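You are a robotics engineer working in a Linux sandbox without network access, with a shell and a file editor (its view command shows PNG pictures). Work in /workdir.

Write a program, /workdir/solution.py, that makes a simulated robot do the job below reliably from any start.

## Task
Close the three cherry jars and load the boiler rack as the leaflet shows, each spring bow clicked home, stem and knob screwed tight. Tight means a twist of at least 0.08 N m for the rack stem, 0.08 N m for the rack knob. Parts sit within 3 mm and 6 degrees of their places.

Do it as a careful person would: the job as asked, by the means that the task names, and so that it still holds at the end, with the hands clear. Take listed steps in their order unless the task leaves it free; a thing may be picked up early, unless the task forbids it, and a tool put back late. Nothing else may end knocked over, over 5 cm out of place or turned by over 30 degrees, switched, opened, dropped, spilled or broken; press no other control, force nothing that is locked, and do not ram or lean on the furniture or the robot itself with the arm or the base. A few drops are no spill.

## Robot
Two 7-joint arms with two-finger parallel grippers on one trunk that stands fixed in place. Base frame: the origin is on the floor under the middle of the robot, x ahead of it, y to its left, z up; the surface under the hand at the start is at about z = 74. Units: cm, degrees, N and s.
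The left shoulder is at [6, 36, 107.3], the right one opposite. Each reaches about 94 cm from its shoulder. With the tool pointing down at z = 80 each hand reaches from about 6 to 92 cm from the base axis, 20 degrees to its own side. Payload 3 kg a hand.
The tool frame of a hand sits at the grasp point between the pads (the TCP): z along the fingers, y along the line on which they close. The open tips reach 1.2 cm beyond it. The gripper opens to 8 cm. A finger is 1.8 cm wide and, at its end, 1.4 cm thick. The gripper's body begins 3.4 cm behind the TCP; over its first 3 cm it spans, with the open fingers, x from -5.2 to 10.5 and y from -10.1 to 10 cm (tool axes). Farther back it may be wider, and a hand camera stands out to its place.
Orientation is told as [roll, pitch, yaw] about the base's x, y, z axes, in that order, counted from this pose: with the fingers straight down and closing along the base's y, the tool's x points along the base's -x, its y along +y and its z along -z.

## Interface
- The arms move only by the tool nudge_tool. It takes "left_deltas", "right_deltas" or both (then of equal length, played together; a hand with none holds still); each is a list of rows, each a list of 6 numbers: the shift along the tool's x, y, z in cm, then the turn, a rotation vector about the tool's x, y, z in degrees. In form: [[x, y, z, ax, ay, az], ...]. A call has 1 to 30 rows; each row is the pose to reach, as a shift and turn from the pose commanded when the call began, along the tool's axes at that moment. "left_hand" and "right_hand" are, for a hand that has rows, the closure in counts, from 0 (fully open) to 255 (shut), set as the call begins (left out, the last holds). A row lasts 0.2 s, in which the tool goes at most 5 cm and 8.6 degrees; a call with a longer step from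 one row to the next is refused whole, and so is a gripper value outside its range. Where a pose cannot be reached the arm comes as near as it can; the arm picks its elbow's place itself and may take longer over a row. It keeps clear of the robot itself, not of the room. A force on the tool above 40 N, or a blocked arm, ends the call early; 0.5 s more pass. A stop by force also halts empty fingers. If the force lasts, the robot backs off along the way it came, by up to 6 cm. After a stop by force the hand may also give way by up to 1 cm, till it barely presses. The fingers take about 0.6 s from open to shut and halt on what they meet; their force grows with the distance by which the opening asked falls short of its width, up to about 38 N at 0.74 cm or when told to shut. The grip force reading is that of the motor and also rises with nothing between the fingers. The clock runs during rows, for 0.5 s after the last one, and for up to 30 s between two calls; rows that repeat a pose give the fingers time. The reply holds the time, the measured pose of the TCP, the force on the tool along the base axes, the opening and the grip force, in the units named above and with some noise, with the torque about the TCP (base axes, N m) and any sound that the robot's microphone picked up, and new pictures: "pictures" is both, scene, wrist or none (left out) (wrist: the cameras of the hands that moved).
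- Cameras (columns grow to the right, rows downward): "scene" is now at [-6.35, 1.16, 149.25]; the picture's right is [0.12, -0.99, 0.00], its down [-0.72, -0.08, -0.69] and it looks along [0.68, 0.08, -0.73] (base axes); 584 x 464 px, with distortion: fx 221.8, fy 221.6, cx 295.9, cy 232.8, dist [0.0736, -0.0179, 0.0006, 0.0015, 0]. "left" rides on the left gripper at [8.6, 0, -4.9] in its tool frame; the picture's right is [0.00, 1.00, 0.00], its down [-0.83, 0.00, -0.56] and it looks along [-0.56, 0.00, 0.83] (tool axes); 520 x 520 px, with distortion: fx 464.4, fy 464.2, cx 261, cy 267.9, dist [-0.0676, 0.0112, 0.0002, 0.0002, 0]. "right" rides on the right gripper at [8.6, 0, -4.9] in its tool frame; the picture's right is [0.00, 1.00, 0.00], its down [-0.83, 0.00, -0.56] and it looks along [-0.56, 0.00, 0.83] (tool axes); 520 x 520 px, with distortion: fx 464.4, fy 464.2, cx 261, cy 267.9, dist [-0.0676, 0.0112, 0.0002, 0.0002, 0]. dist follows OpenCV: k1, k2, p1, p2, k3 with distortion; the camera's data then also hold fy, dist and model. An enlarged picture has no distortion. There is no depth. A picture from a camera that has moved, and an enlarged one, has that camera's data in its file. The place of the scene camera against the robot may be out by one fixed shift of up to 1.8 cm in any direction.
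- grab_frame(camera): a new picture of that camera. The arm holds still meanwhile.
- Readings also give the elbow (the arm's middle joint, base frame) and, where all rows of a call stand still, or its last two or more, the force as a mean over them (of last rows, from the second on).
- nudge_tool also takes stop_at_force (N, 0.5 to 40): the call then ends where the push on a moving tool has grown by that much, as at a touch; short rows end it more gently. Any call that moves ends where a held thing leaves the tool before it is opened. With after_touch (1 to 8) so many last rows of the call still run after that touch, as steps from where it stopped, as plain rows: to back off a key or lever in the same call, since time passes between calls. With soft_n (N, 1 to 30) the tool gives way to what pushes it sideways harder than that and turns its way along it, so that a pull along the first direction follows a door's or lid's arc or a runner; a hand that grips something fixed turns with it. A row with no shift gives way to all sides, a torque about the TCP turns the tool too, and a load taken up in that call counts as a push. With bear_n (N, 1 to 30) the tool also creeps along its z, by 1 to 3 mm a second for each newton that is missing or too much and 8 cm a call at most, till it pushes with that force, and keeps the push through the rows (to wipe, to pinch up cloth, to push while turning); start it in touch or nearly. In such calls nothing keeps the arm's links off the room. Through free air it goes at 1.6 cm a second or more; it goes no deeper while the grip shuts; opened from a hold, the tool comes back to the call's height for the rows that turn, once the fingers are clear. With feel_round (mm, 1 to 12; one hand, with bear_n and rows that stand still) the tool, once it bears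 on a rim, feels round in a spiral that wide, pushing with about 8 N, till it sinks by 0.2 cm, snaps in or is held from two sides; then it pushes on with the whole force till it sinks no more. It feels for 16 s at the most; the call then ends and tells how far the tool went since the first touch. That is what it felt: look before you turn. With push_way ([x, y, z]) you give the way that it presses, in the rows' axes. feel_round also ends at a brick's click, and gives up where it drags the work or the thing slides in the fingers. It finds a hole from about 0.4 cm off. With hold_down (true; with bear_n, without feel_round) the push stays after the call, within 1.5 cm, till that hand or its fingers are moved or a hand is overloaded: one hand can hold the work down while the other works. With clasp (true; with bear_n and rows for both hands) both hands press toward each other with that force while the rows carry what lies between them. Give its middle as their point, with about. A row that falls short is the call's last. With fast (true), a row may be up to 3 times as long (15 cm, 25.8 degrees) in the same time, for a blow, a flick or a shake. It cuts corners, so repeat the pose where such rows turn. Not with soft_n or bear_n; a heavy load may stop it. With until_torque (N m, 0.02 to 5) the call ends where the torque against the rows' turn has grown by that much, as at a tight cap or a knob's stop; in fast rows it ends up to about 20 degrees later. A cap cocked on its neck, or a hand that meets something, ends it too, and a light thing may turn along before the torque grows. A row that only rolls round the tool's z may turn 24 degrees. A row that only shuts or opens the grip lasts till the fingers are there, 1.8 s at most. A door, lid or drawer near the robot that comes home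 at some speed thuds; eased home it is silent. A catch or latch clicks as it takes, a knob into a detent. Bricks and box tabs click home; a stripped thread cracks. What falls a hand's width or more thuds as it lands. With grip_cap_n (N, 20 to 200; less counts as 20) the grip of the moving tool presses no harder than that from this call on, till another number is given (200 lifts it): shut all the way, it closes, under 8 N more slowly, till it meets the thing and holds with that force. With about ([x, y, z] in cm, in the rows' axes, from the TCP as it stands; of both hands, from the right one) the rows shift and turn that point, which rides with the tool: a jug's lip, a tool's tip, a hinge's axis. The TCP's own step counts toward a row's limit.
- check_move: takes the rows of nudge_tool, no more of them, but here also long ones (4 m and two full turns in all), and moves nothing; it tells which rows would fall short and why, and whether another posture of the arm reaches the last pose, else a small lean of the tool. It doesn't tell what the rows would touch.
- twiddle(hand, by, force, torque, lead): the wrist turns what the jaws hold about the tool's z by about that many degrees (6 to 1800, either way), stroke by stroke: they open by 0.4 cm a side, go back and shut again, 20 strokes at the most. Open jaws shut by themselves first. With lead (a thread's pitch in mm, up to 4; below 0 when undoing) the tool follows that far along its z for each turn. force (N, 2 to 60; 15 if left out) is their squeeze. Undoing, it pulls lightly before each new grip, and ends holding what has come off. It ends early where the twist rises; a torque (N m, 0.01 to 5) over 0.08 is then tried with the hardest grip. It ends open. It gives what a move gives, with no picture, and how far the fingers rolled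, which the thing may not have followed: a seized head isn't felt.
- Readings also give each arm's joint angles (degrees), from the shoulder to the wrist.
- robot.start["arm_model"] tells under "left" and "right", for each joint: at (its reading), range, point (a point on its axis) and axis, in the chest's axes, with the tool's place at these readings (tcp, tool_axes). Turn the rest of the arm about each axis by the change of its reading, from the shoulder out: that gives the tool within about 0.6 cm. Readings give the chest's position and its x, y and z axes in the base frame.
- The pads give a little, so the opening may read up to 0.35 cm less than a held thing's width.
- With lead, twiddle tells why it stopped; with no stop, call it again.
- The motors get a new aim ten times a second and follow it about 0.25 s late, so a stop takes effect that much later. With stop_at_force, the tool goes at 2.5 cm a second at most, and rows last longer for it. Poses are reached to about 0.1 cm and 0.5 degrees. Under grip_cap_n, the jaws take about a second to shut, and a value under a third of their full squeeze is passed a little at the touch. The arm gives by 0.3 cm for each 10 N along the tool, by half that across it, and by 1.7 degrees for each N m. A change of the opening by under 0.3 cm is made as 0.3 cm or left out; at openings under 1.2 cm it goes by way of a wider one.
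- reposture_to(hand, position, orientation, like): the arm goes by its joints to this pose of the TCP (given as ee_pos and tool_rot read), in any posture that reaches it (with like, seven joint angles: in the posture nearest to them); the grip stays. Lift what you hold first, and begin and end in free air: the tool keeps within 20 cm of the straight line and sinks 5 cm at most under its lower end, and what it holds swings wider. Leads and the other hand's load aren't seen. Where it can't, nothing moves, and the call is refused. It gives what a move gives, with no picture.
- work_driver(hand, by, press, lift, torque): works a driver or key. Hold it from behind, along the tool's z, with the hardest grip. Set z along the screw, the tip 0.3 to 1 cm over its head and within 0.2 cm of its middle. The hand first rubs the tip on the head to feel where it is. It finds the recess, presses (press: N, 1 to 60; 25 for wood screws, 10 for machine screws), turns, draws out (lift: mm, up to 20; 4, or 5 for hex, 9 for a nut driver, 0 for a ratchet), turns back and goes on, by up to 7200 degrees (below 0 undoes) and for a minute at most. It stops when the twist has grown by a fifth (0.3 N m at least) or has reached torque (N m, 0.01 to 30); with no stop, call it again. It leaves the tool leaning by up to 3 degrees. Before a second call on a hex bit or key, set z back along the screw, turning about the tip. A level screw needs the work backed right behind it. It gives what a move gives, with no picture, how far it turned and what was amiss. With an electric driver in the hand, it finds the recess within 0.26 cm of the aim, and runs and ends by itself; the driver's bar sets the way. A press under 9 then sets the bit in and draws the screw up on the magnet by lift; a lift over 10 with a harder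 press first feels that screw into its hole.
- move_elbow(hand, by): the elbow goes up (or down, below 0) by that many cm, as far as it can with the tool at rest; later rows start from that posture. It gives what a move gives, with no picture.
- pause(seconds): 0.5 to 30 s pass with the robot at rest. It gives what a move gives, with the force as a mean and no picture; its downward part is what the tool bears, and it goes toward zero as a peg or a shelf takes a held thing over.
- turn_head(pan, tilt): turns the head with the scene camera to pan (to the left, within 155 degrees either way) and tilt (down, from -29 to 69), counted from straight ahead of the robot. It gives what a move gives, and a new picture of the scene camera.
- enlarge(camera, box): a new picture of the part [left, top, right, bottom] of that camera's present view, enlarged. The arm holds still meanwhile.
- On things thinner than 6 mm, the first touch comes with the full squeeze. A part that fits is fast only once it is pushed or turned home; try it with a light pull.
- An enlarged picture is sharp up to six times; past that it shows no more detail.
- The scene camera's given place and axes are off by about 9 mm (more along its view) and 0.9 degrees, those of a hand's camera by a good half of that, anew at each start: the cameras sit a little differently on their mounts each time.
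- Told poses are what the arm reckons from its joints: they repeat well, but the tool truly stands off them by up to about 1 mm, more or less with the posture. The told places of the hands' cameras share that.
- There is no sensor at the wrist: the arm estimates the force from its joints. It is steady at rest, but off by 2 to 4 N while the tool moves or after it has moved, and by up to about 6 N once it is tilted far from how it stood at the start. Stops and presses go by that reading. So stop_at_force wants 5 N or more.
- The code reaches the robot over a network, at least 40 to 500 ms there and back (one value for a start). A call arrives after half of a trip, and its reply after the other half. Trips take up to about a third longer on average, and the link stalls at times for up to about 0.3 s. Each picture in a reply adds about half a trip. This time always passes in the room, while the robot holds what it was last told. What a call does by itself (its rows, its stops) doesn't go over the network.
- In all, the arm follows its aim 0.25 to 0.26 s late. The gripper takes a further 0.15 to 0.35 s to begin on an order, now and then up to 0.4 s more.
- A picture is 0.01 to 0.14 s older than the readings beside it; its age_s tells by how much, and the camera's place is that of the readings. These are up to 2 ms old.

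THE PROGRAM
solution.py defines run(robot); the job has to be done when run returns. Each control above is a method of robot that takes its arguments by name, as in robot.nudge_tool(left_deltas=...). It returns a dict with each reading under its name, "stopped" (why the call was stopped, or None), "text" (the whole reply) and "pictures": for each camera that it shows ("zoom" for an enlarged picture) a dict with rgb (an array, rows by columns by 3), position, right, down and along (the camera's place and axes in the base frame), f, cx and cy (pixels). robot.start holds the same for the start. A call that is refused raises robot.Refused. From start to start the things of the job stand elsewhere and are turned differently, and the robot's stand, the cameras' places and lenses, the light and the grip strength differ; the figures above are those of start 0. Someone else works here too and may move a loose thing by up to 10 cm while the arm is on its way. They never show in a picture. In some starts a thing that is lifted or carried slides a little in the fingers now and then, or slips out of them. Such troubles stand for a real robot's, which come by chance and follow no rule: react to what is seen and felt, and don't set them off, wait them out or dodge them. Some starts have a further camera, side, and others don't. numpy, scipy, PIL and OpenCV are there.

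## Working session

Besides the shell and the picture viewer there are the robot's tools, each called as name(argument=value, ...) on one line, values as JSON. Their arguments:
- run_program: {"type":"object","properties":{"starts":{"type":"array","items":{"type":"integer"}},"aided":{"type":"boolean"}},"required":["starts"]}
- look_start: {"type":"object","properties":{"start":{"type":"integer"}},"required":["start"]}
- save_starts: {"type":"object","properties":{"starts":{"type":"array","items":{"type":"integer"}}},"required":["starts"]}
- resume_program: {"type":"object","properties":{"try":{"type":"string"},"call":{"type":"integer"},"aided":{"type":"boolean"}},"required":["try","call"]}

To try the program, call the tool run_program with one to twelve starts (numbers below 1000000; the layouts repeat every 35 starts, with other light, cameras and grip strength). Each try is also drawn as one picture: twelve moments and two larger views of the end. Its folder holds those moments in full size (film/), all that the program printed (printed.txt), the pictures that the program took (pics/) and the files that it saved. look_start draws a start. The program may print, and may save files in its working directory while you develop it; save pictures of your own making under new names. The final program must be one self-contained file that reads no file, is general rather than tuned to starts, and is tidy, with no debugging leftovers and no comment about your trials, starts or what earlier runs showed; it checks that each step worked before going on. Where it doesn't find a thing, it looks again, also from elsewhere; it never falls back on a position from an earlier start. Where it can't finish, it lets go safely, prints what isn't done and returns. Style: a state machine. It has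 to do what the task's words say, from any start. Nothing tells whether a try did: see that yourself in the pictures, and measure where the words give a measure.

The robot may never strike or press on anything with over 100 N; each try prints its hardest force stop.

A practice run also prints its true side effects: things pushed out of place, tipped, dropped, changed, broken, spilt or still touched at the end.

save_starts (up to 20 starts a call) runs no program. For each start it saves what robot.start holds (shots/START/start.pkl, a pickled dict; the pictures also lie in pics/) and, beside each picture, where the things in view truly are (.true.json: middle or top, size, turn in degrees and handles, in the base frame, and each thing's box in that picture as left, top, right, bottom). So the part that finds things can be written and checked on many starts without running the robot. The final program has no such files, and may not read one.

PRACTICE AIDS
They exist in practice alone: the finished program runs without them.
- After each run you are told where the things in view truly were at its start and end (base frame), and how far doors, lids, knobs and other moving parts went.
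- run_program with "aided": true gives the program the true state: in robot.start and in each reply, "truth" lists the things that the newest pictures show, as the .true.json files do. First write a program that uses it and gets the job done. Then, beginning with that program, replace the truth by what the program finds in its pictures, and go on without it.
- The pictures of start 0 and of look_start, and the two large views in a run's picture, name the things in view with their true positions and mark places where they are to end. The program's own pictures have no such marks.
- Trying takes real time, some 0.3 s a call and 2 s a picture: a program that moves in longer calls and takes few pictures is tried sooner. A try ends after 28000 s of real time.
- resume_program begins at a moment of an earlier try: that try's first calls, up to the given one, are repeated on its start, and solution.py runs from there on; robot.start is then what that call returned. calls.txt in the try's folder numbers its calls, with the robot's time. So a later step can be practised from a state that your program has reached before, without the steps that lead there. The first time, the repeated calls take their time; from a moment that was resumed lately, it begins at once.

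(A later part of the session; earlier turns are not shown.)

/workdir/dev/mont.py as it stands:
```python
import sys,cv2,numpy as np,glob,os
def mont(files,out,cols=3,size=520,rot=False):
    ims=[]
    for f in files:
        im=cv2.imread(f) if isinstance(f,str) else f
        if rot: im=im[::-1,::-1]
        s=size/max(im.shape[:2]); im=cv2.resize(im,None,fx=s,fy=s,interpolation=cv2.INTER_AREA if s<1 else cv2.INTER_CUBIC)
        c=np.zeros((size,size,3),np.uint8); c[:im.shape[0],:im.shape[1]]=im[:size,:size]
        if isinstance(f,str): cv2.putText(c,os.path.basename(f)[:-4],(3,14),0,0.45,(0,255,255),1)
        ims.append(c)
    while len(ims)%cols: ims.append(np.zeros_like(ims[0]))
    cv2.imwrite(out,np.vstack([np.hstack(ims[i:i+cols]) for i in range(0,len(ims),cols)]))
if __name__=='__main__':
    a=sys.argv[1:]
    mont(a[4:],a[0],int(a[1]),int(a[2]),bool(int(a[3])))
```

```bash
cd /workdir; cat dev/src/p6*
```

```text
# ------------------------------------------------------------------------------------------------
# The job
# ------------------------------------------------------------------------------------------------

WORK_AREA = np.array([(24, -65), (112, 72)])
SEARCH_SPOTS = grid([40, 62, 84], [-42, -14, 14, 42])
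# The last joint's roll and the tool's tilt, for views of one spot from three sides.
THREE_SIDES = ((0, 30), (-100, 0), (100, 0))
# The same with the distance, for the views that calibrate a hand's camera.
CALIBRATION_VIEWS = ((-120, 15, 28), (-70, 0, 17), (-25, 30, 26), (25, -10, 17), (70, 0, 27),
                     (120, 15, 18))
MOVED = 10.0  # the doubt about a thing that someone has moved
FAINT = 0.15  # how well a stray part has to show at least
THREAD_PITCH, TIGHT = 1.25, 0.12  # mm and N m
MOST_SETBACKS, MOST_PLANS = 9, 14  # between one part in its place and the next


class Job:
    """The state machine. Each state is a method that returns the next one."""

    def __init__(self, robot):
        self.robot = robot
        self.arms = [Arm(robot, name) for name in ("left", "right")]
        self.world = World()
        self.planner = Planner(self.world, self.arms)
        self.uncalibrated = list(self.arms)
        self.finder = self.search  # the state that is next to look for what is missing
        self.last_seen = {}        # where that was, by shape
        self.clicked = set()       # the jars on which a bow has clicked
        self.plan = None
        self.setbacks = self.plans = self.misses = 0

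    def run(self):
        state = self.survey
        while state:
            try:
                state = state()
            except (Snag, self.robot.Refused) as snag:
                print(f"{state.__name__}: {snag}")
                self.setbacks += 1
                state = (self.recover if self.setbacks <= MOST_SETBACKS else
                         self.let_go if self.setbacks <= MOST_SETBACKS + 2 else None)
        self.report()

    # Helpers

    @property
    def rack(self):
        return self.world.all(RACK)[0]

    def lacking(self):
        shapes = (LEAFLET, RACK, *STEPS) if self.uncalibrated else (RACK, *STEPS)
        return [shape for shape in shapes if self.world.missing(shape)]

    def doubtful(self):
        return [thing for thing in self.world.things if thing.doubt > 0.2 and not thing.reviewed]

    def forget(self, thing):
        self.last_seen[thing.shape] = thing.middle()
        self.world.things.remove(thing)

    def lose(self, thing, finder):
        """Give up on where a thing is, and on trusting its neighbours to be where they were."""
        self.forget(thing)
        self.world.unsettle(thing.middle())
        self.finder = finder

    def miss_rack(self):
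        self.rack.doubt = MOVED
        raise Snag("the rack isn't where it was")

    def carrying(self):
        return self.plan and self.world.held_by(self.plan.arm)

    def step(self):
        return STEPS[self.plan.part.shape] if self.plan.seat.base else SET_DOWN

    def travel(self, arm, goal, alone=True):
        if alone:
            self.park(self.planner.other(arm))
        if norm(steps_of(inv(arm.aim) @ goal) * [1, 1, 0.2, 0.3, 0.3, 0.3]) < 2:
            arm.slide(goal)
        else:
            arm.raise_elbow()
            arm.follow(self.planner.path(arm, goal))

    def park(self, arm):
        if not arm.parked():
            self.travel(arm, arm.park, alone=False)
            if np.abs(arm.joints - PARK_JOINTS)[:5].max() > 60:
                arm.unwind()

    def look_at(self, target, distance, arms=None, **wishes):
        """An empty hand's view of a point, or None if no hand can get one."""
        arms = [arm for arm in arms or self.arms if not self.world.held_by(arm)]
        arm, tool = self.planner.viewpoint(arms, target, distance, **wishes)
        if arm is None:
            return None
        self.travel(arm, tool)
        if arm.width < 7.5:
            arm.grip(8)
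        return arm.look()

    def look_round(self, target, distance):
        """Views of a point from three sides, each taken as it is needed."""
        return filter(None, (self.look_at(target, distance, roll=roll, tilt=tilt)
                             for roll, tilt in THREE_SIDES))

    def look_from_head(self):
        """The whole table from the head's camera, joined from six enlargements."""
        whole = self.robot.grab_frame(camera="scene")["pictures"]["scene"]
        lens, tiles = View.of(whole), []
        for xs, zs in (((22, 66), (0, 10)), ((62, 118), (0, 18))):
            for ys in ((-68, -20), (-22, 26), (24, 72)):
                pixels = lens.project(grid(xs, ys, TABLE_Z + np.array(zs))).clip(0, lens.size)
                box = np.hstack([pixels.min(0), pixels.max(0)]).astype(int).tolist()
                tiles.append(View.of(self.robot.enlarge(camera="scene", box=box)["pictures"]["zoom"]))
        return View.from_above(tiles, WORK_AREA[0] - [4, 10], WORK_AREA[1] + [38, 13])

    def spots(self, shape):
        """Points all over the table, from where a missing thing is likeliest to be outward."""
        likely = [self.last_seen.get(shape), *map(origin, self.world.hints(shape))]
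        spots = np.vstack([point[:2] for point in likely if point is not None][:1] + [SEARCH_SPOTS])
        return np.insert(spots[norm(spots - spots[0], axis=1).argsort()], 2, TABLE_Z + 3, axis=1)

    def scan(self, shape, spot, distance, reach):
        """The likeliest pose of a stray part about a spot, and how well it shows."""
        views = list(self.look_round(spot, distance))
        if len(views) < 2:
            return None, 0
        seats = [seat.pose @ move(z=STEPS[shape].thread) for seat in self.planner.open_seats(shape)
                 if all(apart(seat.pose, tool) > 0.3 for tool in self.planner.failed)]
        homes = [pose for pose in self.world.hints(shape) if not self.world.overlaps(shape, pose)]
        places = ([pose for pose in poses if apart(pose, move(*spot)) < reach] for poses in (seats, homes))
        return find_stray(views, shape, self.world.screens(), spot, reach, *places)

    # States: finding things

    def survey(self):
        for arm in self.arms:
            if not arm.parked():
                arm.follow(np.concatenate(arm.route(arm.park, 110)))
        self.planner.table = self.look_from_head()
        self.world.discover(self.planner.table, *WORK_AREA, doubt=5)
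        return self.search if self.world.missing(RACK) else self.anchor

    def anchor(self):
        """Take the head camera's offset out of the survey, by a first close look at the rack."""
        surveyed = self.rack.pose
        view = self.look_at(self.rack.middle(), 42)
        if not view or not self.world.measure(view, self.rack, [6.5, 6.5, 1.5, 0, 0, 8]):
            self.forget(self.rack)
            return self.search
        shift = move(*origin(self.rack.pose - surveyed)[:2])
        self.planner.table.camera = shift @ self.planner.table.camera
        for thing in self.world.things:
            thing.pose, thing.doubt = shift @ thing.pose, 2.5
        self.rack.pose = move(*origin(shift @ surveyed), az=heading(self.rack.pose))
        return self.search if self.lacking() else self.choose

    def search(self):
        """Look over the table with the hands' cameras for things that rest as they usually do."""
        self.finder, spots = self.seek, self.spots(self.lacking()[0])
        for roll, tilt in THREE_SIDES:
            for spot in spots:
                view = self.look_at(spot, 38, roll=roll, tilt=tilt)
                if view:
                    self.world.discover(view, spot[:2] - 22, spot[:2] + 22, doubt=1.5)
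                if not self.lacking():
                    return self.choose
            if not self.world.missing(RACK):
                return self.choose
        return self.let_go

    def seek(self):
        """Look for a part that may lie anywhere and any way up."""
        shape = self.lacking()[0]
        spots, best = self.spots(shape), (0, None)
        for spot in spots:
            pose, merit = self.scan(shape, spot, 42, 20)
            if merit > FAINT:
                pose, merit = self.scan(shape, place(pose, shape.centre)[0], 30, 6)
            if merit > FAINT:
                merit -= min(apart(pose, move(*spots[0])), 12) / 100
                best = max(best, (merit, pose), key=lambda find: find[0])
            # The more has gone wrong, the clearer a find has to be to end the search.
            if best[0] > FAINT + self.setbacks / 30:
                break
        if best[1] is None:
            print(f"A {shape.name} can't be found.")
            return self.let_go
        self.world.things.append(Thing(shape, best[1], 0.1))
        if apart(best[1], self.rack.pose) < RACK.radius:
            self.world.things[-1].attach(self.rack)
        return self.choose

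    def follow_rack(self):
        """Find the rack again, with all that stands in it, after it has been moved."""
        rack, last = self.rack, self.rack.pose
        for view in self.look_round(rack.middle(), 45):
            rack.pose = fit(view, RACK, last, [12, 12, 0, 0, 0, 30], self.world.screens(rack)).pose
            if self.world.measure(view, rack, [1, 1, 0, 0, 0, 5]):
                rack.doubt = 1
                self.world.unsettle(rack.middle())
                return self.choose
            rack.pose = last
        if not any(thing.carrier is rack for thing in self.world.things):
            self.forget(rack)
        raise Snag("the rack is lost from sight")

    def calibrate(self):
        """Find how a hand's camera sits on its mount, from views all round the rack."""
        arm, views, poses = self.uncalibrated[0], [], []
        for roll, tilt, distance in CALIBRATION_VIEWS:
            view = self.look_at(self.rack.middle(), distance, [arm], roll=roll * arm.side, tilt=tilt)
            if view:
                found = fit(view, RACK, self.rack.pose, [2, 2, 2, 2, 2, 4], self.world.screens(self.rack))
                if found.support < SOUGHT[RACK].support:
                    self.miss_rack()
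                views.append(view)
                poses.append(found.pose)
        if len(views) < 4:
            raise Snag(f"the {arm.name} hand can't get round the rack")
        error, pose, misfit = camera_error(views, poses)
        if misfit > 0.12:
            self.rack.pose = move(*origin(poses[-1])[:2], TABLE_Z, az=heading(poses[-1]))
            raise Snag("the views of the rack disagree")
        arm.camera_error, self.rack.pose, self.rack.doubt = arm.camera_error @ error, pose, 0.1
        self.uncalibrated.remove(arm)
        return self.choose

    def review(self):
        """Take a close look at a thing whose place is in doubt, and at its neighbours."""
        thing = min(self.doubtful(), key=lambda thing: thing.middle()[1])
        target = np.append(thing.middle()[:2], min(thing.middle()[2], TABLE_Z + 6))
        for wishes in ({}, {"roll": -100, "tilt": 0}, {"roll": 100, "tilt": 0}):
            view = self.look_at(target, 32 + thing.shape.radius / 2, **wishes)
            if view:
                self.world.refresh(view)
            if thing.doubt < 0.2:
                return self.choose
        thing.reviewed = True
        if thing is self.rack:
            self.miss_rack()
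        if thing.shape not in (LEAFLET, BOWL):
            self.forget(thing)
        return self.choose

    def choose(self):
        """Decide what comes next."""
        if self.world.missing(RACK):
            return self.search
        if self.rack.doubt == MOVED:
            return self.follow_rack
        if self.uncalibrated:
            return self.calibrate
        if self.doubtful():
            return self.review
        if self.carrying():
            return self.hand_over if self.plan.then else self.carry
        if self.lacking():
            return self.finder
        self.finder, self.last_seen, self.plans = self.search, {}, self.plans + 1
        for shape in STEPS:
            parts = [part for part in self.world.all(shape) if not part.done]
            if parts and self.plans <= MOST_PLANS:
                self.plan = self.planner.plan([part for part in parts if part.carrier] or parts)
                if np.isfinite(self.plan.cost):
                    return self.regrip if self.plan.engaged() else self.locate
                print(f"No hand can get a {shape.name} to its place.")
                break
        return self.let_go

    # States: one part

    def locate(self):
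        """Come down over the part, for as long as each look finds it where the last one did."""
        plan, arm, part = self.plan, self.plan.arm, self.plan.part
        sway = 8 if part.shape in (STEM, THERMOMETER) and lean(part.pose) < 30 else 0
        low = (part.points()[:, 2].max() + 2.5 - plan.entry[2, 3]) / plan.way[2]
        for rise in (low + 5, low, low, low):
            before = part.pose
            self.travel(arm, move(*rise * plan.way) @ plan.entry)
            view = arm.look()
            if (self.world.share(view, part) > 0.25
                    and not self.world.measure(view, part, [1, 1, 0.1, sway, sway, 8])):
                self.lose(part, self.seek if self.setbacks else self.search)
                raise Snag(f"the {part.shape.name} isn't where it was")
            if apart(before, part.pose) > 0.8:
                self.world.unsettle(part.middle())
                return self.choose
            if rise == low and apart(before, part.pose) < 0.15:
                return self.grasp
        raise Snag(f"the {part.shape.name} doesn't keep still")

    def close_on(self, plan, way):
        """Go to the grasp from back along `way`, and take the part."""
        arm, part, goal = plan.arm, plan.part, plan.entry
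        if abs(arm.width - plan.grip.opening) > 0.15:
            arm.grip(plan.grip.opening)
        arm.slide(move(*way * dot(origin(arm.aim - goal), way)) @ goal)
        arm.slide(goal, pace=0.5, stop_at_force=8)
        reached = norm(origin(arm.pose - goal)) < 0.35
        if reached:
            arm.grip(0)
        if not plan.holds():
            self.planner.failed.append(goal)
            if not part.in_hand():
                self.lose(part, self.seek)
            raise Snag(f"the fingers {'missed' if reached else 'ran into something short of'} "
                       f"the {part.shape.name}")
        part.carrier, part.local, self.misses = arm, inv(plan.grasp), 0

    def grasp(self):
        self.close_on(self.plan, self.plan.way)
        self.plan.arm.slide(move(z=5) @ self.plan.arm.aim, pace=1)
        return self.hand_over if self.plan.then else self.carry

    def hand_over(self):
        """Pass the part, in free air, to the hand that can put it in place."""
        giving, giver, part = self.plan, self.plan.arm, self.plan.part
        pose, taking = self.planner.meeting(giving)
        self.travel(giver, pose @ giving.grasp)
        taking.arm.grip(taking.grip.opening)
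        self.travel(taking.arm, taking.entry @ move(z=-16), alone=False)
        for back in (9, 4):
            taking.arm.slide(taking.entry @ move(z=-back))
            view = taking.arm.look()
            view.screens += giver.fingers()
            self.world.measure(view, part, [0.8, 0.4, 0.8, 3, 12, 3], giver.pose)
        self.close_on(taking, -taking.entry[:3, 2])
        self.plan = taking
        giver.grip(giving.grip.release)
        giver.slide(giver.aim @ move(z=-10))
        return self.carry

    def carry(self):
        """Bring the part over its seat, and line the two up by sight."""
        self.plan = self.plan._replace(seat=self.planner.best_spin(self.plan))
        arm, part, seat = self.plan.arm, self.plan.part, self.plan.seat
        low = self.step().entry + 0.8
        high = max(low + 3, TABLE_Z + 13 - seat.pose[2, 3] if part.shape is STEM else 0)
        self.travel(arm, move(z=high) @ seat.pose @ inv(part.local))
        for _ in range(4):
            self.line_up(arm.look())
            settled = apart(part.pose, seat.pose) < 0.15 and (part.pose - seat.pose)[2, 3] < low + 1
            self.bring(part.pose[2, 3] - seat.pose[2, 3])
            if settled:
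                break
            self.bring(low, pace=0.5, stop_at_force=8)
        return self.insert

    def line_up(self, view):
        """Measure both the part in the fingers and what it goes on."""
        arm, part, base = self.plan.arm, self.plan.part, self.plan.seat.base
        if not self.plan.holds():
            raise Snag(f"the {part.shape.name} has slipped out")
        spans = [0.8, 0.2, 0.5, 8, 12, 8] if self.plan.grip is PINCH else [0.5, 0.1, 0.5, 1.5, 6, 1.5]
        seen = sight(view, part.shape, part.pose).share < 0.15 or any(
            self.world.measure(view, part, np.multiply(spans, scale), arm.pose) for scale in (1, 3))
        if not base:
            return
        if not seen:
            raise Snag(f"the {part.shape.name} isn't seen in the fingers")
        if (self.world.share(view, self.rack) > 0.06
                and not self.world.measure(view, self.rack, [0.6, 0.6, 0, 0, 0, 2])):
            self.miss_rack()
        if base is not self.rack and self.world.share(view, base) > 0.25:
            self.world.measure(view, base, [0.2, 0.2, 0, 0, 0, 0])

    def bring(self, rise, **options):
        """Move the held part to so far above its seat."""
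        arm, part = self.plan.arm, self.plan.part
        return arm.slide(move(z=rise) @ self.plan.seat.pose @ inv(part.local), **options)

    def insert(self):
        """Push the part home, as told by its height or, for a bow, by the click."""
        arm, part, seat, step = self.plan.arm, self.plan.part, self.plan.seat, self.step()
        for _ in range(2):
            depth = 0.2 + 0.03 * step.push if step.push else -0.03
            self.bring(-depth, pace=0.25, stop_at_force=max(step.push, 6))
            if "snap" in arm.reply.get("heard", ""):
                self.clicked.add(seat.base)
            low = (part.pose - seat.pose)[2, 3] < step.thread + (0.28 if step.push else 0.16)
            if not seat.base or (seat.base in self.clicked if part.shape is BOW else low):
                return self.release
        raise Snag(f"the {part.shape.name} didn't go home")

    def release(self):
        arm, part, seat = self.plan.arm, self.plan.part, self.plan.seat
        part.attach(seat.base)
        if self.step().thread and lean(arm.pose) < 2 and apart(arm.pose, part.pose) < 0.2:
            return self.tighten
        arm.grip(self.plan.grip.release)
        arm.slide(move(z=part.points()[:, 2].max() + 2.5 - arm.aim[2, 3]) @ arm.aim, pace=1)
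        if not seat.base:
            self.lose(part, self.seek)
            return self.choose
        return self.regrip if self.step().thread else self.check

    def regrip(self):
        """Take a part that sits on its seat straight from above, to screw or push it home."""
        arm, part, grip, seat = self.plan.arm, self.plan.part, self.plan.grip, self.plan.seat
        if self.step().thread:
            part.pose = move(z=(part.pose - seat.pose)[2, 3]) @ seat.pose
        tools = part.pose @ grip.poses[:, 0]
        costs = self.world.effort(arm, tools, grip.opening, part, part.pose)
        costs += np.abs(arm.posture(tools).roll - arm.roll + arm.mid_roll) / 150
        self.plan = self.plan._replace(index=(costs.argmin(), 0))
        self.travel(arm, move(z=6) @ self.plan.entry)
        self.close_on(self.plan, UP)
        if self.step().thread:
            return self.release
        turn = 180 * (abs(wrap(heading(part.pose) - heading(seat.pose))) > 90)
        self.plan = self.plan._replace(seat=Seat(seat.base, seat.local @ move(az=turn)))
        return self.insert

    def tighten(self):
        arm, part = self.plan.arm, self.plan.part
        tight = any("torque" in arm.twiddle(by=720, lead=THREAD_PITCH, torque=TIGHT) for _ in range(6))
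        arm.grip(self.plan.grip.opening)
        part.pose = self.plan.seat.pose
        arm.slide(move(z=5) @ arm.aim, pace=1)
        if not tight:
            self.lose(part, self.seek)
            raise Snag(f"the {part.shape.name} doesn't get tight")
        return self.check

    def check(self):
        """Look whether the part sits in its place, from other sides too if it doesn't show."""
        arm, part, seat = self.plan.arm, self.plan.part, self.plan.seat
        arm.slide(move(z=4) @ arm.aim)
        part.pose, off = seat.pose, np.full(6, np.inf)
        for view in chain([arm.look()], self.look_round(part.middle(), 26)):
            self.world.measure(view, self.rack, [0.4, 0.4, 0, 0, 0, 2])
            if self.world.measure(view, part, [0.5, 0.5, 0.5, 5, 5, 8]):
                off = steps_of(inv(seat.pose) @ part.pose)
                break
        if norm(off[:3]) > 0.28 or norm(off[3:]) > 5:
            self.lose(part, self.seek)
            raise Snag(f"the {part.shape.name} doesn't sit right")
        level = next(local for local in STEPS[part.shape].places if apart(local, seat.local) < 1)
        part.local = level @ move(*(inv(level) @ seat.local @ motion(off))[:2, 3])
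        part.done, self.setbacks, self.plans, self.planner.failed = True, 0, 0, []
        return self.choose

    # States: when something goes wrong, and at the end

    def recover(self):
        """Draw back. A part in hand gets a second try, and then goes down on the table."""
        for arm in self.arms:
            if not arm.parked() and not self.world.held_by(arm):
                arm.grip(min(arm.width + 1.5, 8))
                arm.slide(arm.aim @ move(z=-7) if lean(arm.aim) > 35 else arm.lifted(7), pace=1)
        if self.carrying():
            plan = self.plan
            plan.arm.slide(plan.arm.lifted(0 if plan.then else 5), pace=1)
            self.misses += 1
            if not plan.holds():
                self.lose(plan.part, self.seek)
            elif self.misses == 2:
                self.world.unsettle(plan.part.middle())
                self.plan = self.planner.aside(plan)
                return self.carry
        return self.choose

    def let_go(self):
        """Put down what is in hand, and take both hands clear."""
        if self.carrying() and self.plan.holds():
            self.plan = self.planner.aside(self.plan)
            self.travel(self.plan.arm, move(z=4) @ self.plan.seat.pose @ inv(self.plan.part.local))
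            self.insert()
            self.release()
        for arm in self.arms:
            self.park(arm)
        return None

    def report(self):
        left = [(shape, SOUGHT[shape].count - sum(part.done for part in self.world.all(shape)))
                for shape in STEPS]
        undone = ", ".join(f"{count} x {shape.name}" for shape, count in left if count)
        print(f"Not in place: {undone}." if undone else "The jars are closed and the rack is loaded.")


def run(robot):
    Job(robot).run()
```

```bash
cd /workdir; cat dev/lg.sh; cat dev/x_dev.py; cat dev/x_drop3.py; sed -n 1,200p dev/lab.py; ls runs/038_start176
```

```text
#!/bin/bash
# compact view of a log
sed -E 's/(left|right) hand out of reach, approached as far as the arm can/SHORT/; s/stopped in row ([0-9]+) \((left|right) hand\): the force on the tool changed by as much as was asked.*/TOUCH r\1/; s/nudge_tool //; s/ q= / /; s/ +/ /g; s/\[ /[/g; s/ \]/]/g; s/moved=/mv/; s/([^0-9])0\.([0-9])/\1.\2/g' "$@" | cut -c1-210
# ---- development wrapper (never part of the final program) ----
import pickle,traceback,time,sys
np.set_printoptions(precision=2,suppress=True,linewidth=200)
_log=open('log.txt','w')
def log(*a): print(*a,file=_log,flush=True)
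NAMES={'boiler rack':RACK,'cherry jar':JAR,'rubber ring':RING,'glass lid':LID,'spring bow':BOW,'rack stem':STEM,'rack knob':KNOB,'boiler thermometer':THERMOMETER}
class Spy:
    def __init__(s,r): s.r=r; s.start=r.start; s.Refused=r.Refused; s.n=0; s.truth=None; s.t=0; s.pic=None
    def __getattr__(s,k):
        def f(**a):
            rep=getattr(s.r,k)(**a); s.n+=1; s.t=rep.get('t',s.t)
            if 'truth' in rep and k=='enlarge': s.truth=rep['truth']; s.pic=rep['pictures']['zoom']; s.picn=s.n
            if 'left_ee_pos' in rep: CALLS.append((s.n,k,JOB.now if JOB else '',{q:rep[q] for q in rep if q.split('_')[0] in('left','right','t')}))
            ex={q:v for q,v in rep.items() if q in('heard','fingers rolled','strokes') or 'out of reach' in q}
            if rep.get('stopped') or ex:
                h=a.get('hand') or ('left' if 'left_deltas' in a else 'right')
                log(f'   [{s.n}] {k} {h} p={rep[h+"_ee_pos"]} F={rep[h+"_ft_force"]} w={rep[h+"_width"]} q={rep[h+"_joint angles"] if any("reach" in q for q in ex) else ""}',(rep['stopped'] or '')[:90],ex or '')
            return rep
        return f
SPY=None; JOB=None; FITS=[]; CALLS=[]; WORLDS=[]
def dump_world():
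    T=JOB.world.things
    WORLDS.append(dict(n=SPY.n,things=[(t.shape.name,t.pose,t.doubt,t.done,T.index(t.carrier) if t.carrier in T else getattr(t.carrier,'name',None)) for t in T],errors=[a.camera_error for a in JOB.arms]))
def truth_off(shape,pose):
    T=[t for t in SPY.truth or [] if NAMES.get(t['name']) is shape]
    if not T: return ''
    c=place(pose,{RACK:[0,0,2.35],RING:[.5,0,.1],BOW:[0,0,-.93]}.get(shape,(shape.low+shape.high)*[0,0,.5]))[0]
    t=min(T,key=lambda t:norm(c-t['centre'])); dy=heading(pose)-t['yaw']-(30 if shape is RACK else 0)
    if shape is BOW: dy=wrap(2*dy)/2
    return f"err={c-t['centre']}"+(f" dyaw={wrap(dy):.1f}" if shape.period else '')+f" tilt={lean(pose):.1f}/{t['tilt']}"
_measure=World.measure
def measure(self,view,thing,spans,pivot=None,**k):
    global fit
    got=[]; f0=fit; before=thing.pose
    def spy(*a,**k): got.append(f0(*a,**k)); return got[-1]
    fit=spy
    try: ok=_measure(self,view,thing,spans,pivot,**k)
    finally: fit=f0
    f=next((g for g in got if norm(g.pose-thing.pose)<1e-6),got[0]); held=isinstance(thing.carrier,Arm)
    FITS.append(dict(n=SPY.picn,state=JOB.now,shape=thing.shape.name,guess=before,spans=spans,pivot=pivot,pose=f.pose,support=f.support,ok=ok,camera=view.camera,held=held,
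        screens=[(s.name,p) for s,p in self.screens(thing)],fingers=[p for s,p in view.screens],truth=SPY.truth))
    log(f"   [{SPY.picn}] {'held ' if held else ''}{thing.shape.name} {'ok' if ok else 'FAIL'} sup={f.support:.2f}{'/'.join(['']+['%.2f'%g.support for g in got if g is not f])}{'W' if len(got)>1 and f is got[0] else ''} sh={f.share:.2f} moved={origin(f.pose-before)} {truth_off(thing.shape,f.pose)}")
    return ok
World.measure=measure
_fs=find_stray
def find_stray(views,shape,known,spot,reach,seats,homes):
    t=time.process_time(); p,m=_fs(views,shape,known,spot,reach,seats,homes)
    FITS.append(dict(stray=shape.name,views=[dict(n=v.n,camera=v.camera,fingers=[q for _,q in v.screens]) for v in views],known=[(s.name,q) for s,q in known],spot=spot,reach=reach,seats=seats,homes=homes,pose=p,merit=m,truth=SPY.truth))
    log(f'   [{SPY.picn}] STRAY {shape.name} spot={spot[:2].round()} r={reach} m={m:.2f} at={origin(p)} up={p[2,2]:.2f} {truth_off(shape,p)} ({time.process_time()-t:.0f}s)'); return p,m
_ce=camera_error
def camera_error(views,poses):
    r=_ce(views,poses); log('   calib',steps_of(r[0]),'misfit %.3f'%r[2],truth_off(RACK,r[1])); FITS.append(dict(calib=[(v.n,p) for v,p in zip(views,poses)],error=r[0])); return r
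_re=Arm.raise_elbow
def raise_elbow(self):
    g=lambda:(self.posture(self.pose).elbow-self.reply[self.name+'_elbow'],self.posture(self.pose).roll+self.mid_roll-self.roll); a=g(); n=SPY.n; p=self.pose; _re(self)
    if SPY.n>n: log(f'   [{SPY.n}] elbow {self.name} off {a[0]} roll {a[1]:.0f} -> {g()[0]} {g()[1]:.0f} moved {steps_of(inv(p)@self.pose)}')
Arm.raise_elbow=raise_elbow
_look=Arm.look
def look(self):
    v=_look(self); v.n=SPY.picn; return v
Arm.look=look
def _wrap(name):
    f=getattr(Job,name)
    def g(self):
        self.now=name; t=time.process_time(); log(f'[{SPY.n}] t={SPY.t} {name}')
        if name=='choose': dump_world()
        r=f(self)
        if name=='choose' and r in(self.locate,self.regrip):
            p=self.plan; log(f'   PLAN {p.part.shape.name} at {origin(p.part.pose)} {p.arm.name} cost={p.cost:.1f} tilt={lean(p.entry):.0f} roll={p.arm.posture(p.entry).roll:.0f} i={int(p.index[0])}', 'handover' if p.then else '' if p.seat.base else 'DETOUR')
        if name in('survey','search'): log('   missing',[s.name for s in SOUGHT if self.world.missing(s)])
        return r
    g.__name__=name; setattr(Job,name,g)
for _n in 'survey anchor search seek follow_rack calibrate review choose locate grasp hand_over carry insert release regrip tighten check recover let_go inspect unscrew put_back'.split():
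    if hasattr(Job,_n): _wrap(_n)
_print=print
def print(*a,**k):
    if 'file' not in k: _print('!!',*a,file=_log,flush=True)
    _print(*a,**k)
def run(robot):
    global SPY,JOB
    SPY=Spy(robot); JOB=Job(SPY)
    try: JOB.run()
    except Exception: log(traceback.format_exc()); print('CRASH',traceback.format_exc()[-300:])
    log('cpu',time.process_time()); pickle.dump(FITS,open('fits.pkl','wb')); pickle.dump(dict(calls=CALLS,worlds=WORLDS,start={k:v for k,v in robot.start.items() if k!='truth'}),open('calls.pkl','wb'))
# ---- practice of the recovery (dev only): opens the hand early in a lift or carry, then lets the job recover ----
ODDS={JAR:.45,RING:.35,LID:.3,BOW:.1,STEM:.7,KNOB:.6,THERMOMETER:.6}
RNG=None; TRIED=set(); PENDING=[None]
_grasp=Job.grasp
def grasp(self):
    global RNG
    if RNG is None: RNG=np.random.default_rng(int(abs(self.robot.start['left_ee_pos'][0]*1000+self.robot.start['right_ee_pos'][1]*77)))
    sh=self.plan.part.shape; key=(sh,sum(p.done for p in self.world.all(sh))); PENDING[0]=None
    if key not in TRIED and (self.plan.then or self.plan.seat.base):
        TRIED.add(key)
        if RNG.random()<ODDS[sh]: PENDING[0]='grasp' if RNG.random()<.3 else 'hand_over' if self.plan.then else 'carry'
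    return _grasp(self)
grasp.__name__='grasp'; Job.grasp=grasp
_follow=Arm.follow
def follow(self,path,**k):
    if PENDING[0] and JOB.now==PENDING[0] and JOB.world.held_by(self) and len(path)>8 and 'stop_at_force' not in k:
        u=RNG.uniform(.3,.9) if PENDING[0]=='grasp' else RNG.uniform(0,.6); PENDING[0]=None; i=int(u*(len(path)-1)); _follow(self,path[:i+1],**k); part=JOB.world.held_by(self)
        log('   DROP',part.shape.name,JOB.now,'u=%.2f'%u,'from',origin(part.pose))
        _follow(self,path[i:i+12],**k,**{self.name+'_hand':int(np.clip(255*(1-(self.width+1.2)/8),0,255))}); self.emptied=True
        raise Snag('dropped on purpose')
    return _follow(self,path,**k)
Arm.follow=follow
import glob,pickle,sys,time,json,os
sys.path.insert(0,'/workdir/dev')
for _p in sorted(glob.glob('/workdir/dev/src/p*.py')): exec(compile(open(_p).read(),_p,'exec'))
from mont import mont
np.set_printoptions(precision=2,suppress=True,linewidth=170)
NAMES={'boiler rack':RACK,'cherry jar':JAR,'rubber ring':RING,'glass lid':LID,'spring bow':BOW,'rack stem':STEM,'rack knob':KNOB,'boiler thermometer':THERMOMETER}
def true_pose(t):
    s=NAMES[t['name']]; c=np.array(t['centre'],float); y=t['yaw']
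    if s is RACK: return move(c[0],c[1],74,az=y+30)
    if s is RING: return move(*c,az=y)@move(-.5,0,-.1)
    if s is BOW: return move(*c,az=y)@move(ax=t['tilt'])@move(0,0,.93)
    return move(*c,az=y)@move(0,0,-t['size'][2]/2)
def draw(view,items,im=None,k=1):
    if im is None: im=cv2.resize((np.exp(view.logs+WOOD)-10).clip(0,255).astype(np.uint8)[...,::-1],None,fx=k,fy=k,interpolation=cv2.INTER_CUBIC).copy()
    for it in items:
        s=sight(view,it[0],it[1],it[2] if len(it)>2 else ())
        for u in (view.project(s.points)+.5)*k-.5: cv2.circle(im,tuple(int(x) for x in np.round(u*16)),12,(0,255,0),-1,cv2.LINE_AA,4)
    return im
def loadpic(f):
    j=json.load(open(f[:-4]+'.json')); j={k:(np.array(v) if isinstance(v,list) else v) for k,v in j.items()}; j['rgb']=cv2.imread(f)[...,::-1].copy(); return j

def load_survey(s):
    fs=sorted(glob.glob(f'/workdir/runs/*_start{s}/tiles.pkl')) or [f'/workdir/runs/007_start{s}/survey.pkl']
    return pickle.load(open(fs[-1],'rb'))
def scene_error(views,T):
    """true scene camera error from the truth"""
    items=[(NAMES[t['name']],true_pose(t)) for t in T if t['name'] in ('boiler rack','rubber ring','cherry jar','rack knob','boiler thermometer','glass lid','rack stem')]
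    V=View.from_above(views,(20,-75),(135,85)); cam=views[0].camera
    P=[];U=[]
    for sh,p in items:
        if sh in (LID,STEM): continue
        f=fit(V,sh,p,[4.5,4.5,0,0,0,4]); c=(sh.low+sh.high)/2 if sh is not RACK else [0,0,1.2]
        if f.support>.4: P.append(place(p,c)[0]); U.append(V.project(place(f.pose,c))[0])
    from scipy.optimize import least_squares
    sh_of=lambda x,v=None: cam@inv(motion(x))@inv(cam)
    x=least_squares(lambda x:np.r_[(V.project(place(sh_of(x),np.array(P)))-U).ravel(),x/2],np.zeros(6),loss='soft_l1').x
    for k in range(2):
        S=[sight(v,sh,sh_of(x)@p) for v in views for sh,p in items]; S=[s for s in S if len(s.points)>10]; back=inv(sh_of(x))
        x,sup=adjust(S,lambda t,v:sh_of(t)@back,np.array([6,6,6,4,4,4.]),x)
    return x,sup
def run_views(run):
    """call number -> picture file, for the enlarge calls of a run"""
    calls=[int(l.split()[0]) for l in open(f'/workdir/runs/{run}/calls.txt') if l.split()[-1]=='enlarge']
    return dict(zip(calls,sorted(glob.glob(f'/workdir/runs/{run}/pics/*_zoom.png'),key=lambda f:int(os.path.basename(f).split('_')[0]))))
SH={s.name:s for s in SOUGHT}
def fit_view(f,files):
    v=View.of(loadpic(files[f['n']])); v.camera=f['camera']; v.screens=[(FINGER,q) for q in f['fingers']]; return v
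def load_table(run):
    l,c,f,ce=pickle.load(open(f'/workdir/runs/{run}/table.pkl','rb')); return View(l.astype(np.float32),c,f,ce)
def load_tiles(run):
    return [loadpic(f) for f in list(run_views(run).values())[:6]]
def load_world(run,i=-1):
    C=pickle.load(open(f'/workdir/runs/{run}/calls.pkl','rb'))
    class R: start=C['start']
    W=World(); arms=[Arm(R,n) for n in ('left','right')]; w=C['worlds'][i]
    for a,e in zip(arms,w['errors']): a.camera_error=e
    for n,p,db,dn,c in w['things']: t=Thing(SH[n],p,db); t.done=dn; W.things.append(t)
    for t,x in zip(W.things,w['things']):
        if isinstance(x[4],int): t.attach(W.things[x[4]])
    return W,arms
SURVEYS=sorted(os.path.basename(d) for d in glob.glob('/workdir/runs/03[12]_start*'))
calls.pkl
calls.txt
film
film.png
fits.pkl
log.txt
pics
printed.txt
solution.py
```

```bash
cd /workdir; for s in 176 182 189 192; do echo "== $s"; cat runs/038_start$s/printed.txt | cut -c1-200; done
```

```text
== 176
carry: dropped on purpose
carry: dropped on purpose
locate: the ring isn't where it was
locate: stopped in row 6 (left hand): the force on the tool passed its limit at 45 N (the readings are from after the stop); the commanded pose is now the measured one
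No hand can get a ring to its place.
Not in place: 1 x ring, 3 x lid, 3 x bow, 1 x stem, 1 x knob, 1 x thermometer.
== 182
carry: dropped on purpose
grasp: the fingers ran into something short of the ring
carry: dropped on purpose
carry: dropped on purpose
hand_over: dropped on purpose
hand_over: dropped on purpose
No hand can get a bow to its place.
Not in place: 1 x bow, 1 x stem, 1 x knob, 1 x thermometer.
== 189
calibrate: the rack isn't where it was
grasp: dropped on purpose
carry: dropped on purpose
carry: dropped on purpose
grasp: dropped on purpose
carry: dropped on purpose
carry: dropped on purpose
carry: dropped on purpose
carry: dropped on purpose
carry: dropped on purpose
No hand can get a thermometer to its place.
Not in place: 1 x thermometer.
== 192
carry: dropped on purpose
grasp: dropped on purpose
grasp: dropped on purpose
carry: dropped on purpose
grasp: the fingers ran into something short of the stem
grasp: the fingers ran into something short of the stem
grasp: the fingers ran into something short of the stem
No hand can get a stem to its place.
Not in place: 1 x stem, 1 x knob, 1 x thermometer.
```

```bash
cd /workdir; dev/lg.sh runs/038_start176/log.txt | tail -75
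```

```text
 [246] lid ok sup=.67 sh=1.00 mv[.02 .01 0.] err=[-.08 -.13 -0.] tilt=.0/0
[246] t=780.5 choose
[246] t=780.5 review
 [248] ring ok sup=.73 sh=1.00 mv[.03 -.06 -0.] err=[-.01 -.08 -0.] dyaw=-.3 tilt=.0/0
[248] t=784.8 choose
[248] t=784.8 seek
 [255] STRAY ring spot=[51. -15.] r=20 m=.53 at=[50.2 -18.04 76.17] up=.92 err=[-.09 -.11 -.15] dyaw=1.0 tilt=23.4/23 (32s)
 [263] STRAY ring spot=[50. -18.] r=6 m=.57 at=[50.21 -18.02 76.26] up=.92 err=[-.08 -.1 -.05] dyaw=.8 tilt=23.4/23 (13s)
[263] t=852.3 choose
 PLAN ring at [47.39 -18.32 76.4] left cost=3.5 tilt=0 roll=-103 i=0 
[263] t=852.3 locate
 [270] ring ok sup=.81/.81 sh=.86 mv[.03 .11 -.04] err=[-.05 -.02 -.04] dyaw=-.2 tilt=.0/0
 [272] ring ok sup=.83/.83 sh=.77 mv[.01 -.01 0.] err=[-.03 -.03 -.04] dyaw=-.2 tilt=.0/0
[272] t=895.3 grasp
[277] t=905.1 carry
 [279] held ring ok sup=.81/.81 sh=.96 mv[.05 .01 .07] err=[.01 .03 -.06] dyaw=-.6 tilt=.8/1
 [279] rack ok sup=.74/.74 sh=.27 mv[0. .03 -0.] err=[0. -.01 .05] dyaw=-.1 tilt=.0/0
 [279] jar ok sup=.53/.53 sh=.80 mv[.06 .01 -0.] err=[.05 .01 0.] tilt=.0/0
 [282] held ring ok sup=.81/.81 sh=.95 mv[0. -0. -0.] err=[-0. .04 -.07] dyaw=-.0 tilt=.3/0
 [282] rack ok sup=.71/.71 sh=.22 mv[-.03 .01 -0.] err=[-.03 0. .05] dyaw=-.1 tilt=.0/0
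 [282] jar ok sup=.56/.56 sh=.82 mv[-.02 -.01 -0.] err=[-0. .01 -0.] tilt=.0/0
[283] t=918.2 insert
[284] t=920.8 release
[286] t=924.0 check
 [288] rack ok sup=.77/.77 sh=.24 mv[.03 -.01 -0.] err=[-0. -.01 .05] dyaw=-.1 tilt=.0/0
 [288] ring ok sup=.81/.81 sh=1.00 mv[-.02 .02 -.03] err=[0. .06 -.03] dyaw=.2 tilt=.4/0
[288] t=925.2 choose
 PLAN ring at [50.65 -10.47 76.4] left cost=3.0 tilt=0 roll=-110 i=0 
[288] t=925.2 locate
 [290] ring ok sup=.83/.83 sh=.91 mv[.02 .12 -.04] err=[.01 .04 -.04] dyaw=-.2 tilt=.0/0
 [292] ring ok sup=.85/.85 sh=.85 mv[-0. -.01 -.01] err=[.01 .03 -.04] dyaw=-.1 tilt=.0/0
[292] t=934.7 grasp
[297] t=944.3 carry
 [300] held ring ok sup=.74/.73 sh=.97 mv[-.04 -.01 .09] err=[-.02 -.03 -.03] dyaw=-.3 tilt=1.5/2
 [300] rack ok sup=.59/.59 sh=.18 mv[-.02 -.03 -0.] err=[-.02 -.04 .05] dyaw=-.0 tilt=.0/0
 [300] jar ok sup=.59/.59 sh=.82 mv[0. -0. -0.] err=[-.08 .02 -0.] tilt=.0/0
 [303] held ring ok sup=.74/.74 sh=.96 mv[0. .01 .01] err=[.03 .05 -.03] dyaw=-.7 tilt=.3/0
 [303] rack ok sup=.53/.53 sh=.16 mv[.04 .01 -0.] err=[.02 -.03 .05] dyaw=.2 tilt=.0/0
 [303] jar ok sup=.55/.55 sh=.86 mv[-0. -.01 -0.] err=[-.03 .03 -0.] tilt=.0/0
[304] t=962.3 insert
[305] t=964.9 release
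[307] t=968.2 check
 [309] rack ok sup=.60/.59 sh=.16 mv[-0. -.01 -0.] err=[.02 -.03 .05] dyaw=.1 tilt=.0/0
 [309] ring ok sup=.73/.73 sh=1.00 mv[-0. .03 -.04] err=[-.03 .06 -.04] dyaw=.4 tilt=.1/0
[309] t=969.4 choose
 PLAN ring at [50.21 -18.02 76.26] left cost=4.5 tilt=7 roll=-62 i=0 
[309] t=969.4 locate
 [311] ring FAIL sup=.10/.06W sh=1.00 mv[.1 -.29 0.] err=[-10.36 -21.01 -.95] dyaw=119.4 tilt=23.4/49
!! locate: the ring isn't where it was
[311] t=977.0 recover
[313] t=982.1 choose
[313] t=982.1 review
 [318] tray ok sup=.65 sh=.91 mv[-.02 .02 -0.] 
 [318] lid ok sup=.54 sh=.87 mv[-.23 .09 -0.] err=[-.55 -.21 -0.] tilt=.0/0
 [318] lid ok sup=.58 sh=1.00 mv[-.04 .03 -0.] err=[-.15 -.04 -0.] tilt=.0/0
 [318] lid ok sup=.71 sh=1.00 mv[-.04 .03 0.] err=[-.12 -.1 0.] tilt=.0/0
[318] t=996.1 choose
[318] t=996.1 search
 missing ['ring']
[354] t=1111.1 choose
[354] t=1111.1 seek
 [364] STRAY ring spot=[50. -18.] r=20 m=.23 at=[56.45 .86 77.] up=.48 err=[-3.43 -1.88 -.35] dyaw=-127.1 tilt=61.3/49 (30s)
 [372] STRAY ring spot=[57. 1.] r=6 m=.53 at=[60.39 1.96 77.38] up=.64 err=[.05 -.03 -.06] dyaw=-.6 tilt=50.5/49 (14s)
[372] t=1193.5 choose
 PLAN ring at [60.39 1.96 77.38] left cost=43.8 tilt=55 roll=79 i=29 DETOUR
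[372] t=1193.5 locate
 [378] ring ok sup=.63/.51W sh=.46 mv[.17 .15 .03] err=[.19 .01 .07] dyaw=-3.5 tilt=50.5/49
 [379] left p=[59.23, 2.15, 88.05] F=[2.1, 1.2, 1.0] w=7.94 stopped in row 6 (left hand): the force on the tool passed its limit at 45 N (the readings 
!! locate: stopped in row 6 (left hand): the force on the tool passed its limit at 45 N (the readings are from after the stop); the commanded pose is now the measured one
[379] t=1246.3 recover
[381] t=1250.3 choose
!! No hand can get a ring to its place.
[381] t=1250.3 let_go
!! Not in place: 1 x ring, 3 x lid, 3 x bow, 1 x stem, 1 x knob, 1 x thermometer.
cpu 538.503825418
```

View /workdir/runs/038_start176/film.png

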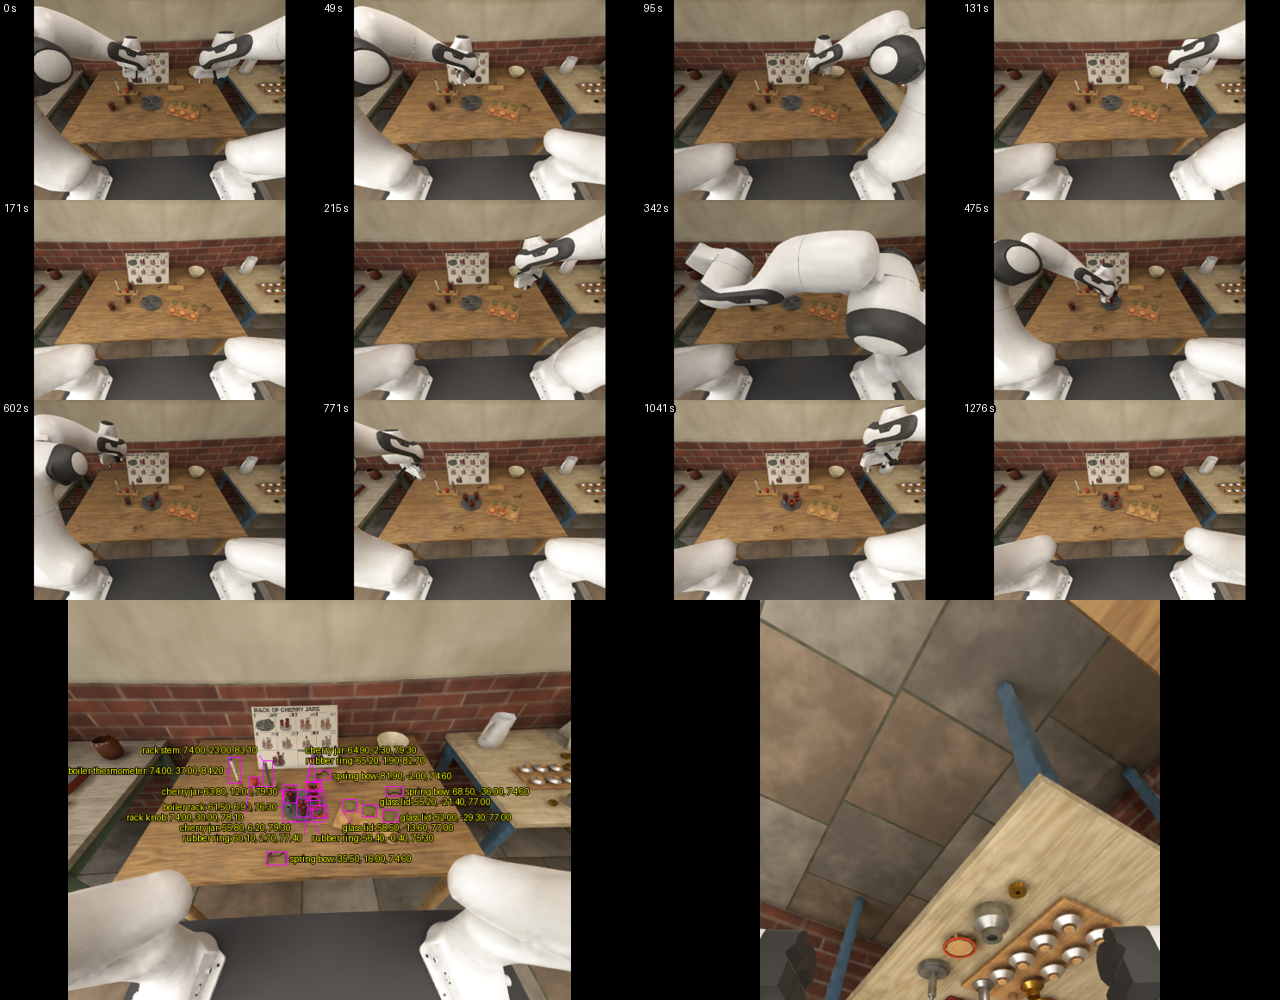

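```bash
cd /workdir; for s in 182 189; do echo == $s; dev/lg.sh runs/038_start$s/log.txt | tail -22; done; echo == 192;  dev/lg.sh runs/038_start192/log.txt | grep -v " ok " | tail -48
```

```text
== 182
[693] t=2199.7 grasp
[697] t=2207.6 hand_over
 [702] held bow ok sup=.65/.66 sh=.96 mv[.14 -.03 -.02] err=[-.04 .02 .01] dyaw=-.2 tilt=45.2/45
 [704] held bow ok sup=.70/.70 sh=.96 mv[-.02 -0. -.03] err=[-.06 .02 -.02] dyaw=-.5 tilt=45.7/45
[710] t=2234.2 carry
 [716] held bow ok sup=.69/.69 sh=.84 mv[.03 -.02 -.01] err=[.03 .02 -.06] dyaw=-.2 tilt=.5/1
 [716] rack ok sup=.63/.64 sh=.68 mv[.01 -.03 -0.] err=[-0. -.03 .05] dyaw=-.2 tilt=.0/0
 [716] jar ok sup=.47/.47 sh=.70 mv[-.02 -.03 -0.] err=[.06 -.03 -0.] tilt=.0/0
 [719] held bow ok sup=.70/.70 sh=.84 mv[-.01 0. -0.] err=[.07 -.07 -.05] dyaw=-.1 tilt=.4/1
 [719] rack ok sup=.65/.65 sh=.64 mv[.01 -0. -0.] err=[0. -.03 .05] dyaw=-.2 tilt=.0/0
 [719] jar ok sup=.47/.47 sh=.71 mv[-0. .03 0.] err=[.06 -0. -0.] tilt=.0/0
[720] t=2262.5 insert
 [722] right p=[58.58, 5.73, 84.31] F=[-2.7, -1.5, 32.7] w=6.72 {'heard': 'snap'}
[722] t=2270.3 release
[724] t=2274.2 check
 [726] rack ok sup=.62/.62 sh=.60 mv[0. .02 0.] err=[0. -.02 .05] dyaw=-.2 tilt=.0/0
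 [726] bow ok sup=.65/.65 sh=.96 mv[.1 .11 .06] err=[-.03 .03 -.04] dyaw=.1 tilt=.3/0
[726] t=2275.4 choose
!! No hand can get a bow to its place.
[726] t=2275.4 let_go
!! Not in place: 1 x bow, 1 x stem, 1 x knob, 1 x thermometer.
cpu 807.750591802
== 189
[787] t=2914.8 grasp
[791] t=2925.8 carry
 DROP thermometer carry u=.50 from [68.63 21.58 81.74]
!! carry: dropped on purpose
[793] t=2934.2 recover
[794] t=2936.8 choose
[794] t=2936.8 review
 [795] elbow left off [-5.52 -13.92 5.58] roll -25 -> [-1.62 -4.43 .69] -8 moved [-.03 -.08 .02 .1 0. -0.]
 [798] rack ok sup=.57 sh=.64 mv[.02 -.05 0.] err=[.11 .04 .05] dyaw=.0 tilt=.0/0
[798] t=2945.2 choose
[798] t=2945.2 review
 [800] holder ok sup=.79 sh=1.00 mv[-.01 -.03 -0.] 
[800] t=2949.6 choose
[800] t=2949.6 seek
 [807] STRAY thermometer spot=[68. 18.] r=20 m=.57 at=[70.04 20.62 74.61] up=.01 err=[.06 -.01 -.01] tilt=89.4/89 (19s)
 [812] elbow left off [-.58 -9.95 3.65] roll -18 -> [-.14 -3.59 .5] -6 moved [-.02 .12 .05 0. -0. -.1]
 [815] STRAY thermometer spot=[73. 30.] r=6 m=.55 at=[70.05 20.64 74.51] up=.01 err=[.07 .01 -.09] tilt=89.3/89 (7s)
[815] t=3011.6 choose
!! No hand can get a thermometer to its place.
[815] t=3011.6 let_go
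!! Not in place: 1 x thermometer.
cpu 919.611260155
== 192
[598] t=1847.5 locate
[602] t=1882.3 grasp
 [605] left p=[77.07, 18.25, 77.38] F=[.6, .2, -.9] w=3.61 TOUCH r5
!! grasp: the fingers ran into something short of the stem
[605] t=1888.0 recover
[607] t=1892.4 choose
[607] t=1892.4 review
[610] t=1897.2 choose
[610] t=1897.2 review
[612] t=1901.9 choose
[612] t=1901.9 seek
 [620] STRAY stem spot=[76. 18.] r=20 m=.48 at=[70.58 13.34 74.91] up=-.01 err=[-.05 -.09 .06] tilt=89.6/91 (24s)
 [628] STRAY stem spot=[76. 17.] r=6 m=.52 at=[70.65 13.19 74.85] up=-.00 err=[.17 -.45 .03] tilt=89.8/91 (11s)
[628] t=1967.5 choose
 PLAN stem at [70.65 13.19 74.85] left cost=47.7 tilt=0 roll=94 i=2 handover
[628] t=1967.5 locate
[632] t=2002.3 grasp
 [635] left p=[77.07, 18.18, 77.31] F=[.0, -.9, -1.0] w=3.63 TOUCH r5
!! grasp: the fingers ran into something short of the stem
[635] t=2008.0 recover
[637] t=2012.4 choose
[637] t=2012.4 review
[640] t=2017.1 choose
[640] t=2017.1 review
[642] t=2021.5 choose
[642] t=2021.5 seek
 [650] STRAY stem spot=[76. 18.] r=20 m=.50 at=[70.59 13.32 74.86] up=-.01 err=[-.04 -.11 .02] tilt=89.6/91 (23s)
 [658] STRAY stem spot=[76. 17.] r=6 m=.52 at=[70.61 13.22 74.86] up=-.00 err=[.15 -.44 .03] tilt=89.8/91 (5s)
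[658] t=2086.2 choose
 PLAN stem at [70.61 13.22 74.86] left cost=62.7 tilt=0 roll=94 i=2 handover
[658] t=2086.2 locate
[662] t=2112.5 grasp
 [665] left p=[77.11, 18.18, 77.12] F=[.3, .0, .7] w=3.65 TOUCH r6
!! grasp: the fingers ran into something short of the stem
[665] t=2118.3 recover
[667] t=2122.4 choose
[667] t=2122.4 review
[670] t=2127.2 choose
[670] t=2127.2 review
[672] t=2132.0 choose
[672] t=2132.0 seek
 [680] STRAY stem spot=[76. 18.] r=20 m=.48 at=[70.56 13.33 74.86] up=-.01 err=[-.06 -.11 .02] tilt=89.7/91 (24s)
 [688] STRAY stem spot=[76. 17.] r=6 m=.52 at=[70.6 13.25 74.92] up=.00 err=[.15 -.43 .13] tilt=89.9/91 (11s)
[688] t=2197.5 choose
!! No hand can get a stem to its place.
[688] t=2197.5 let_go
!! Not in place: 1 x stem, 1 x knob, 1 x thermometer.
cpu 892.31110257
```

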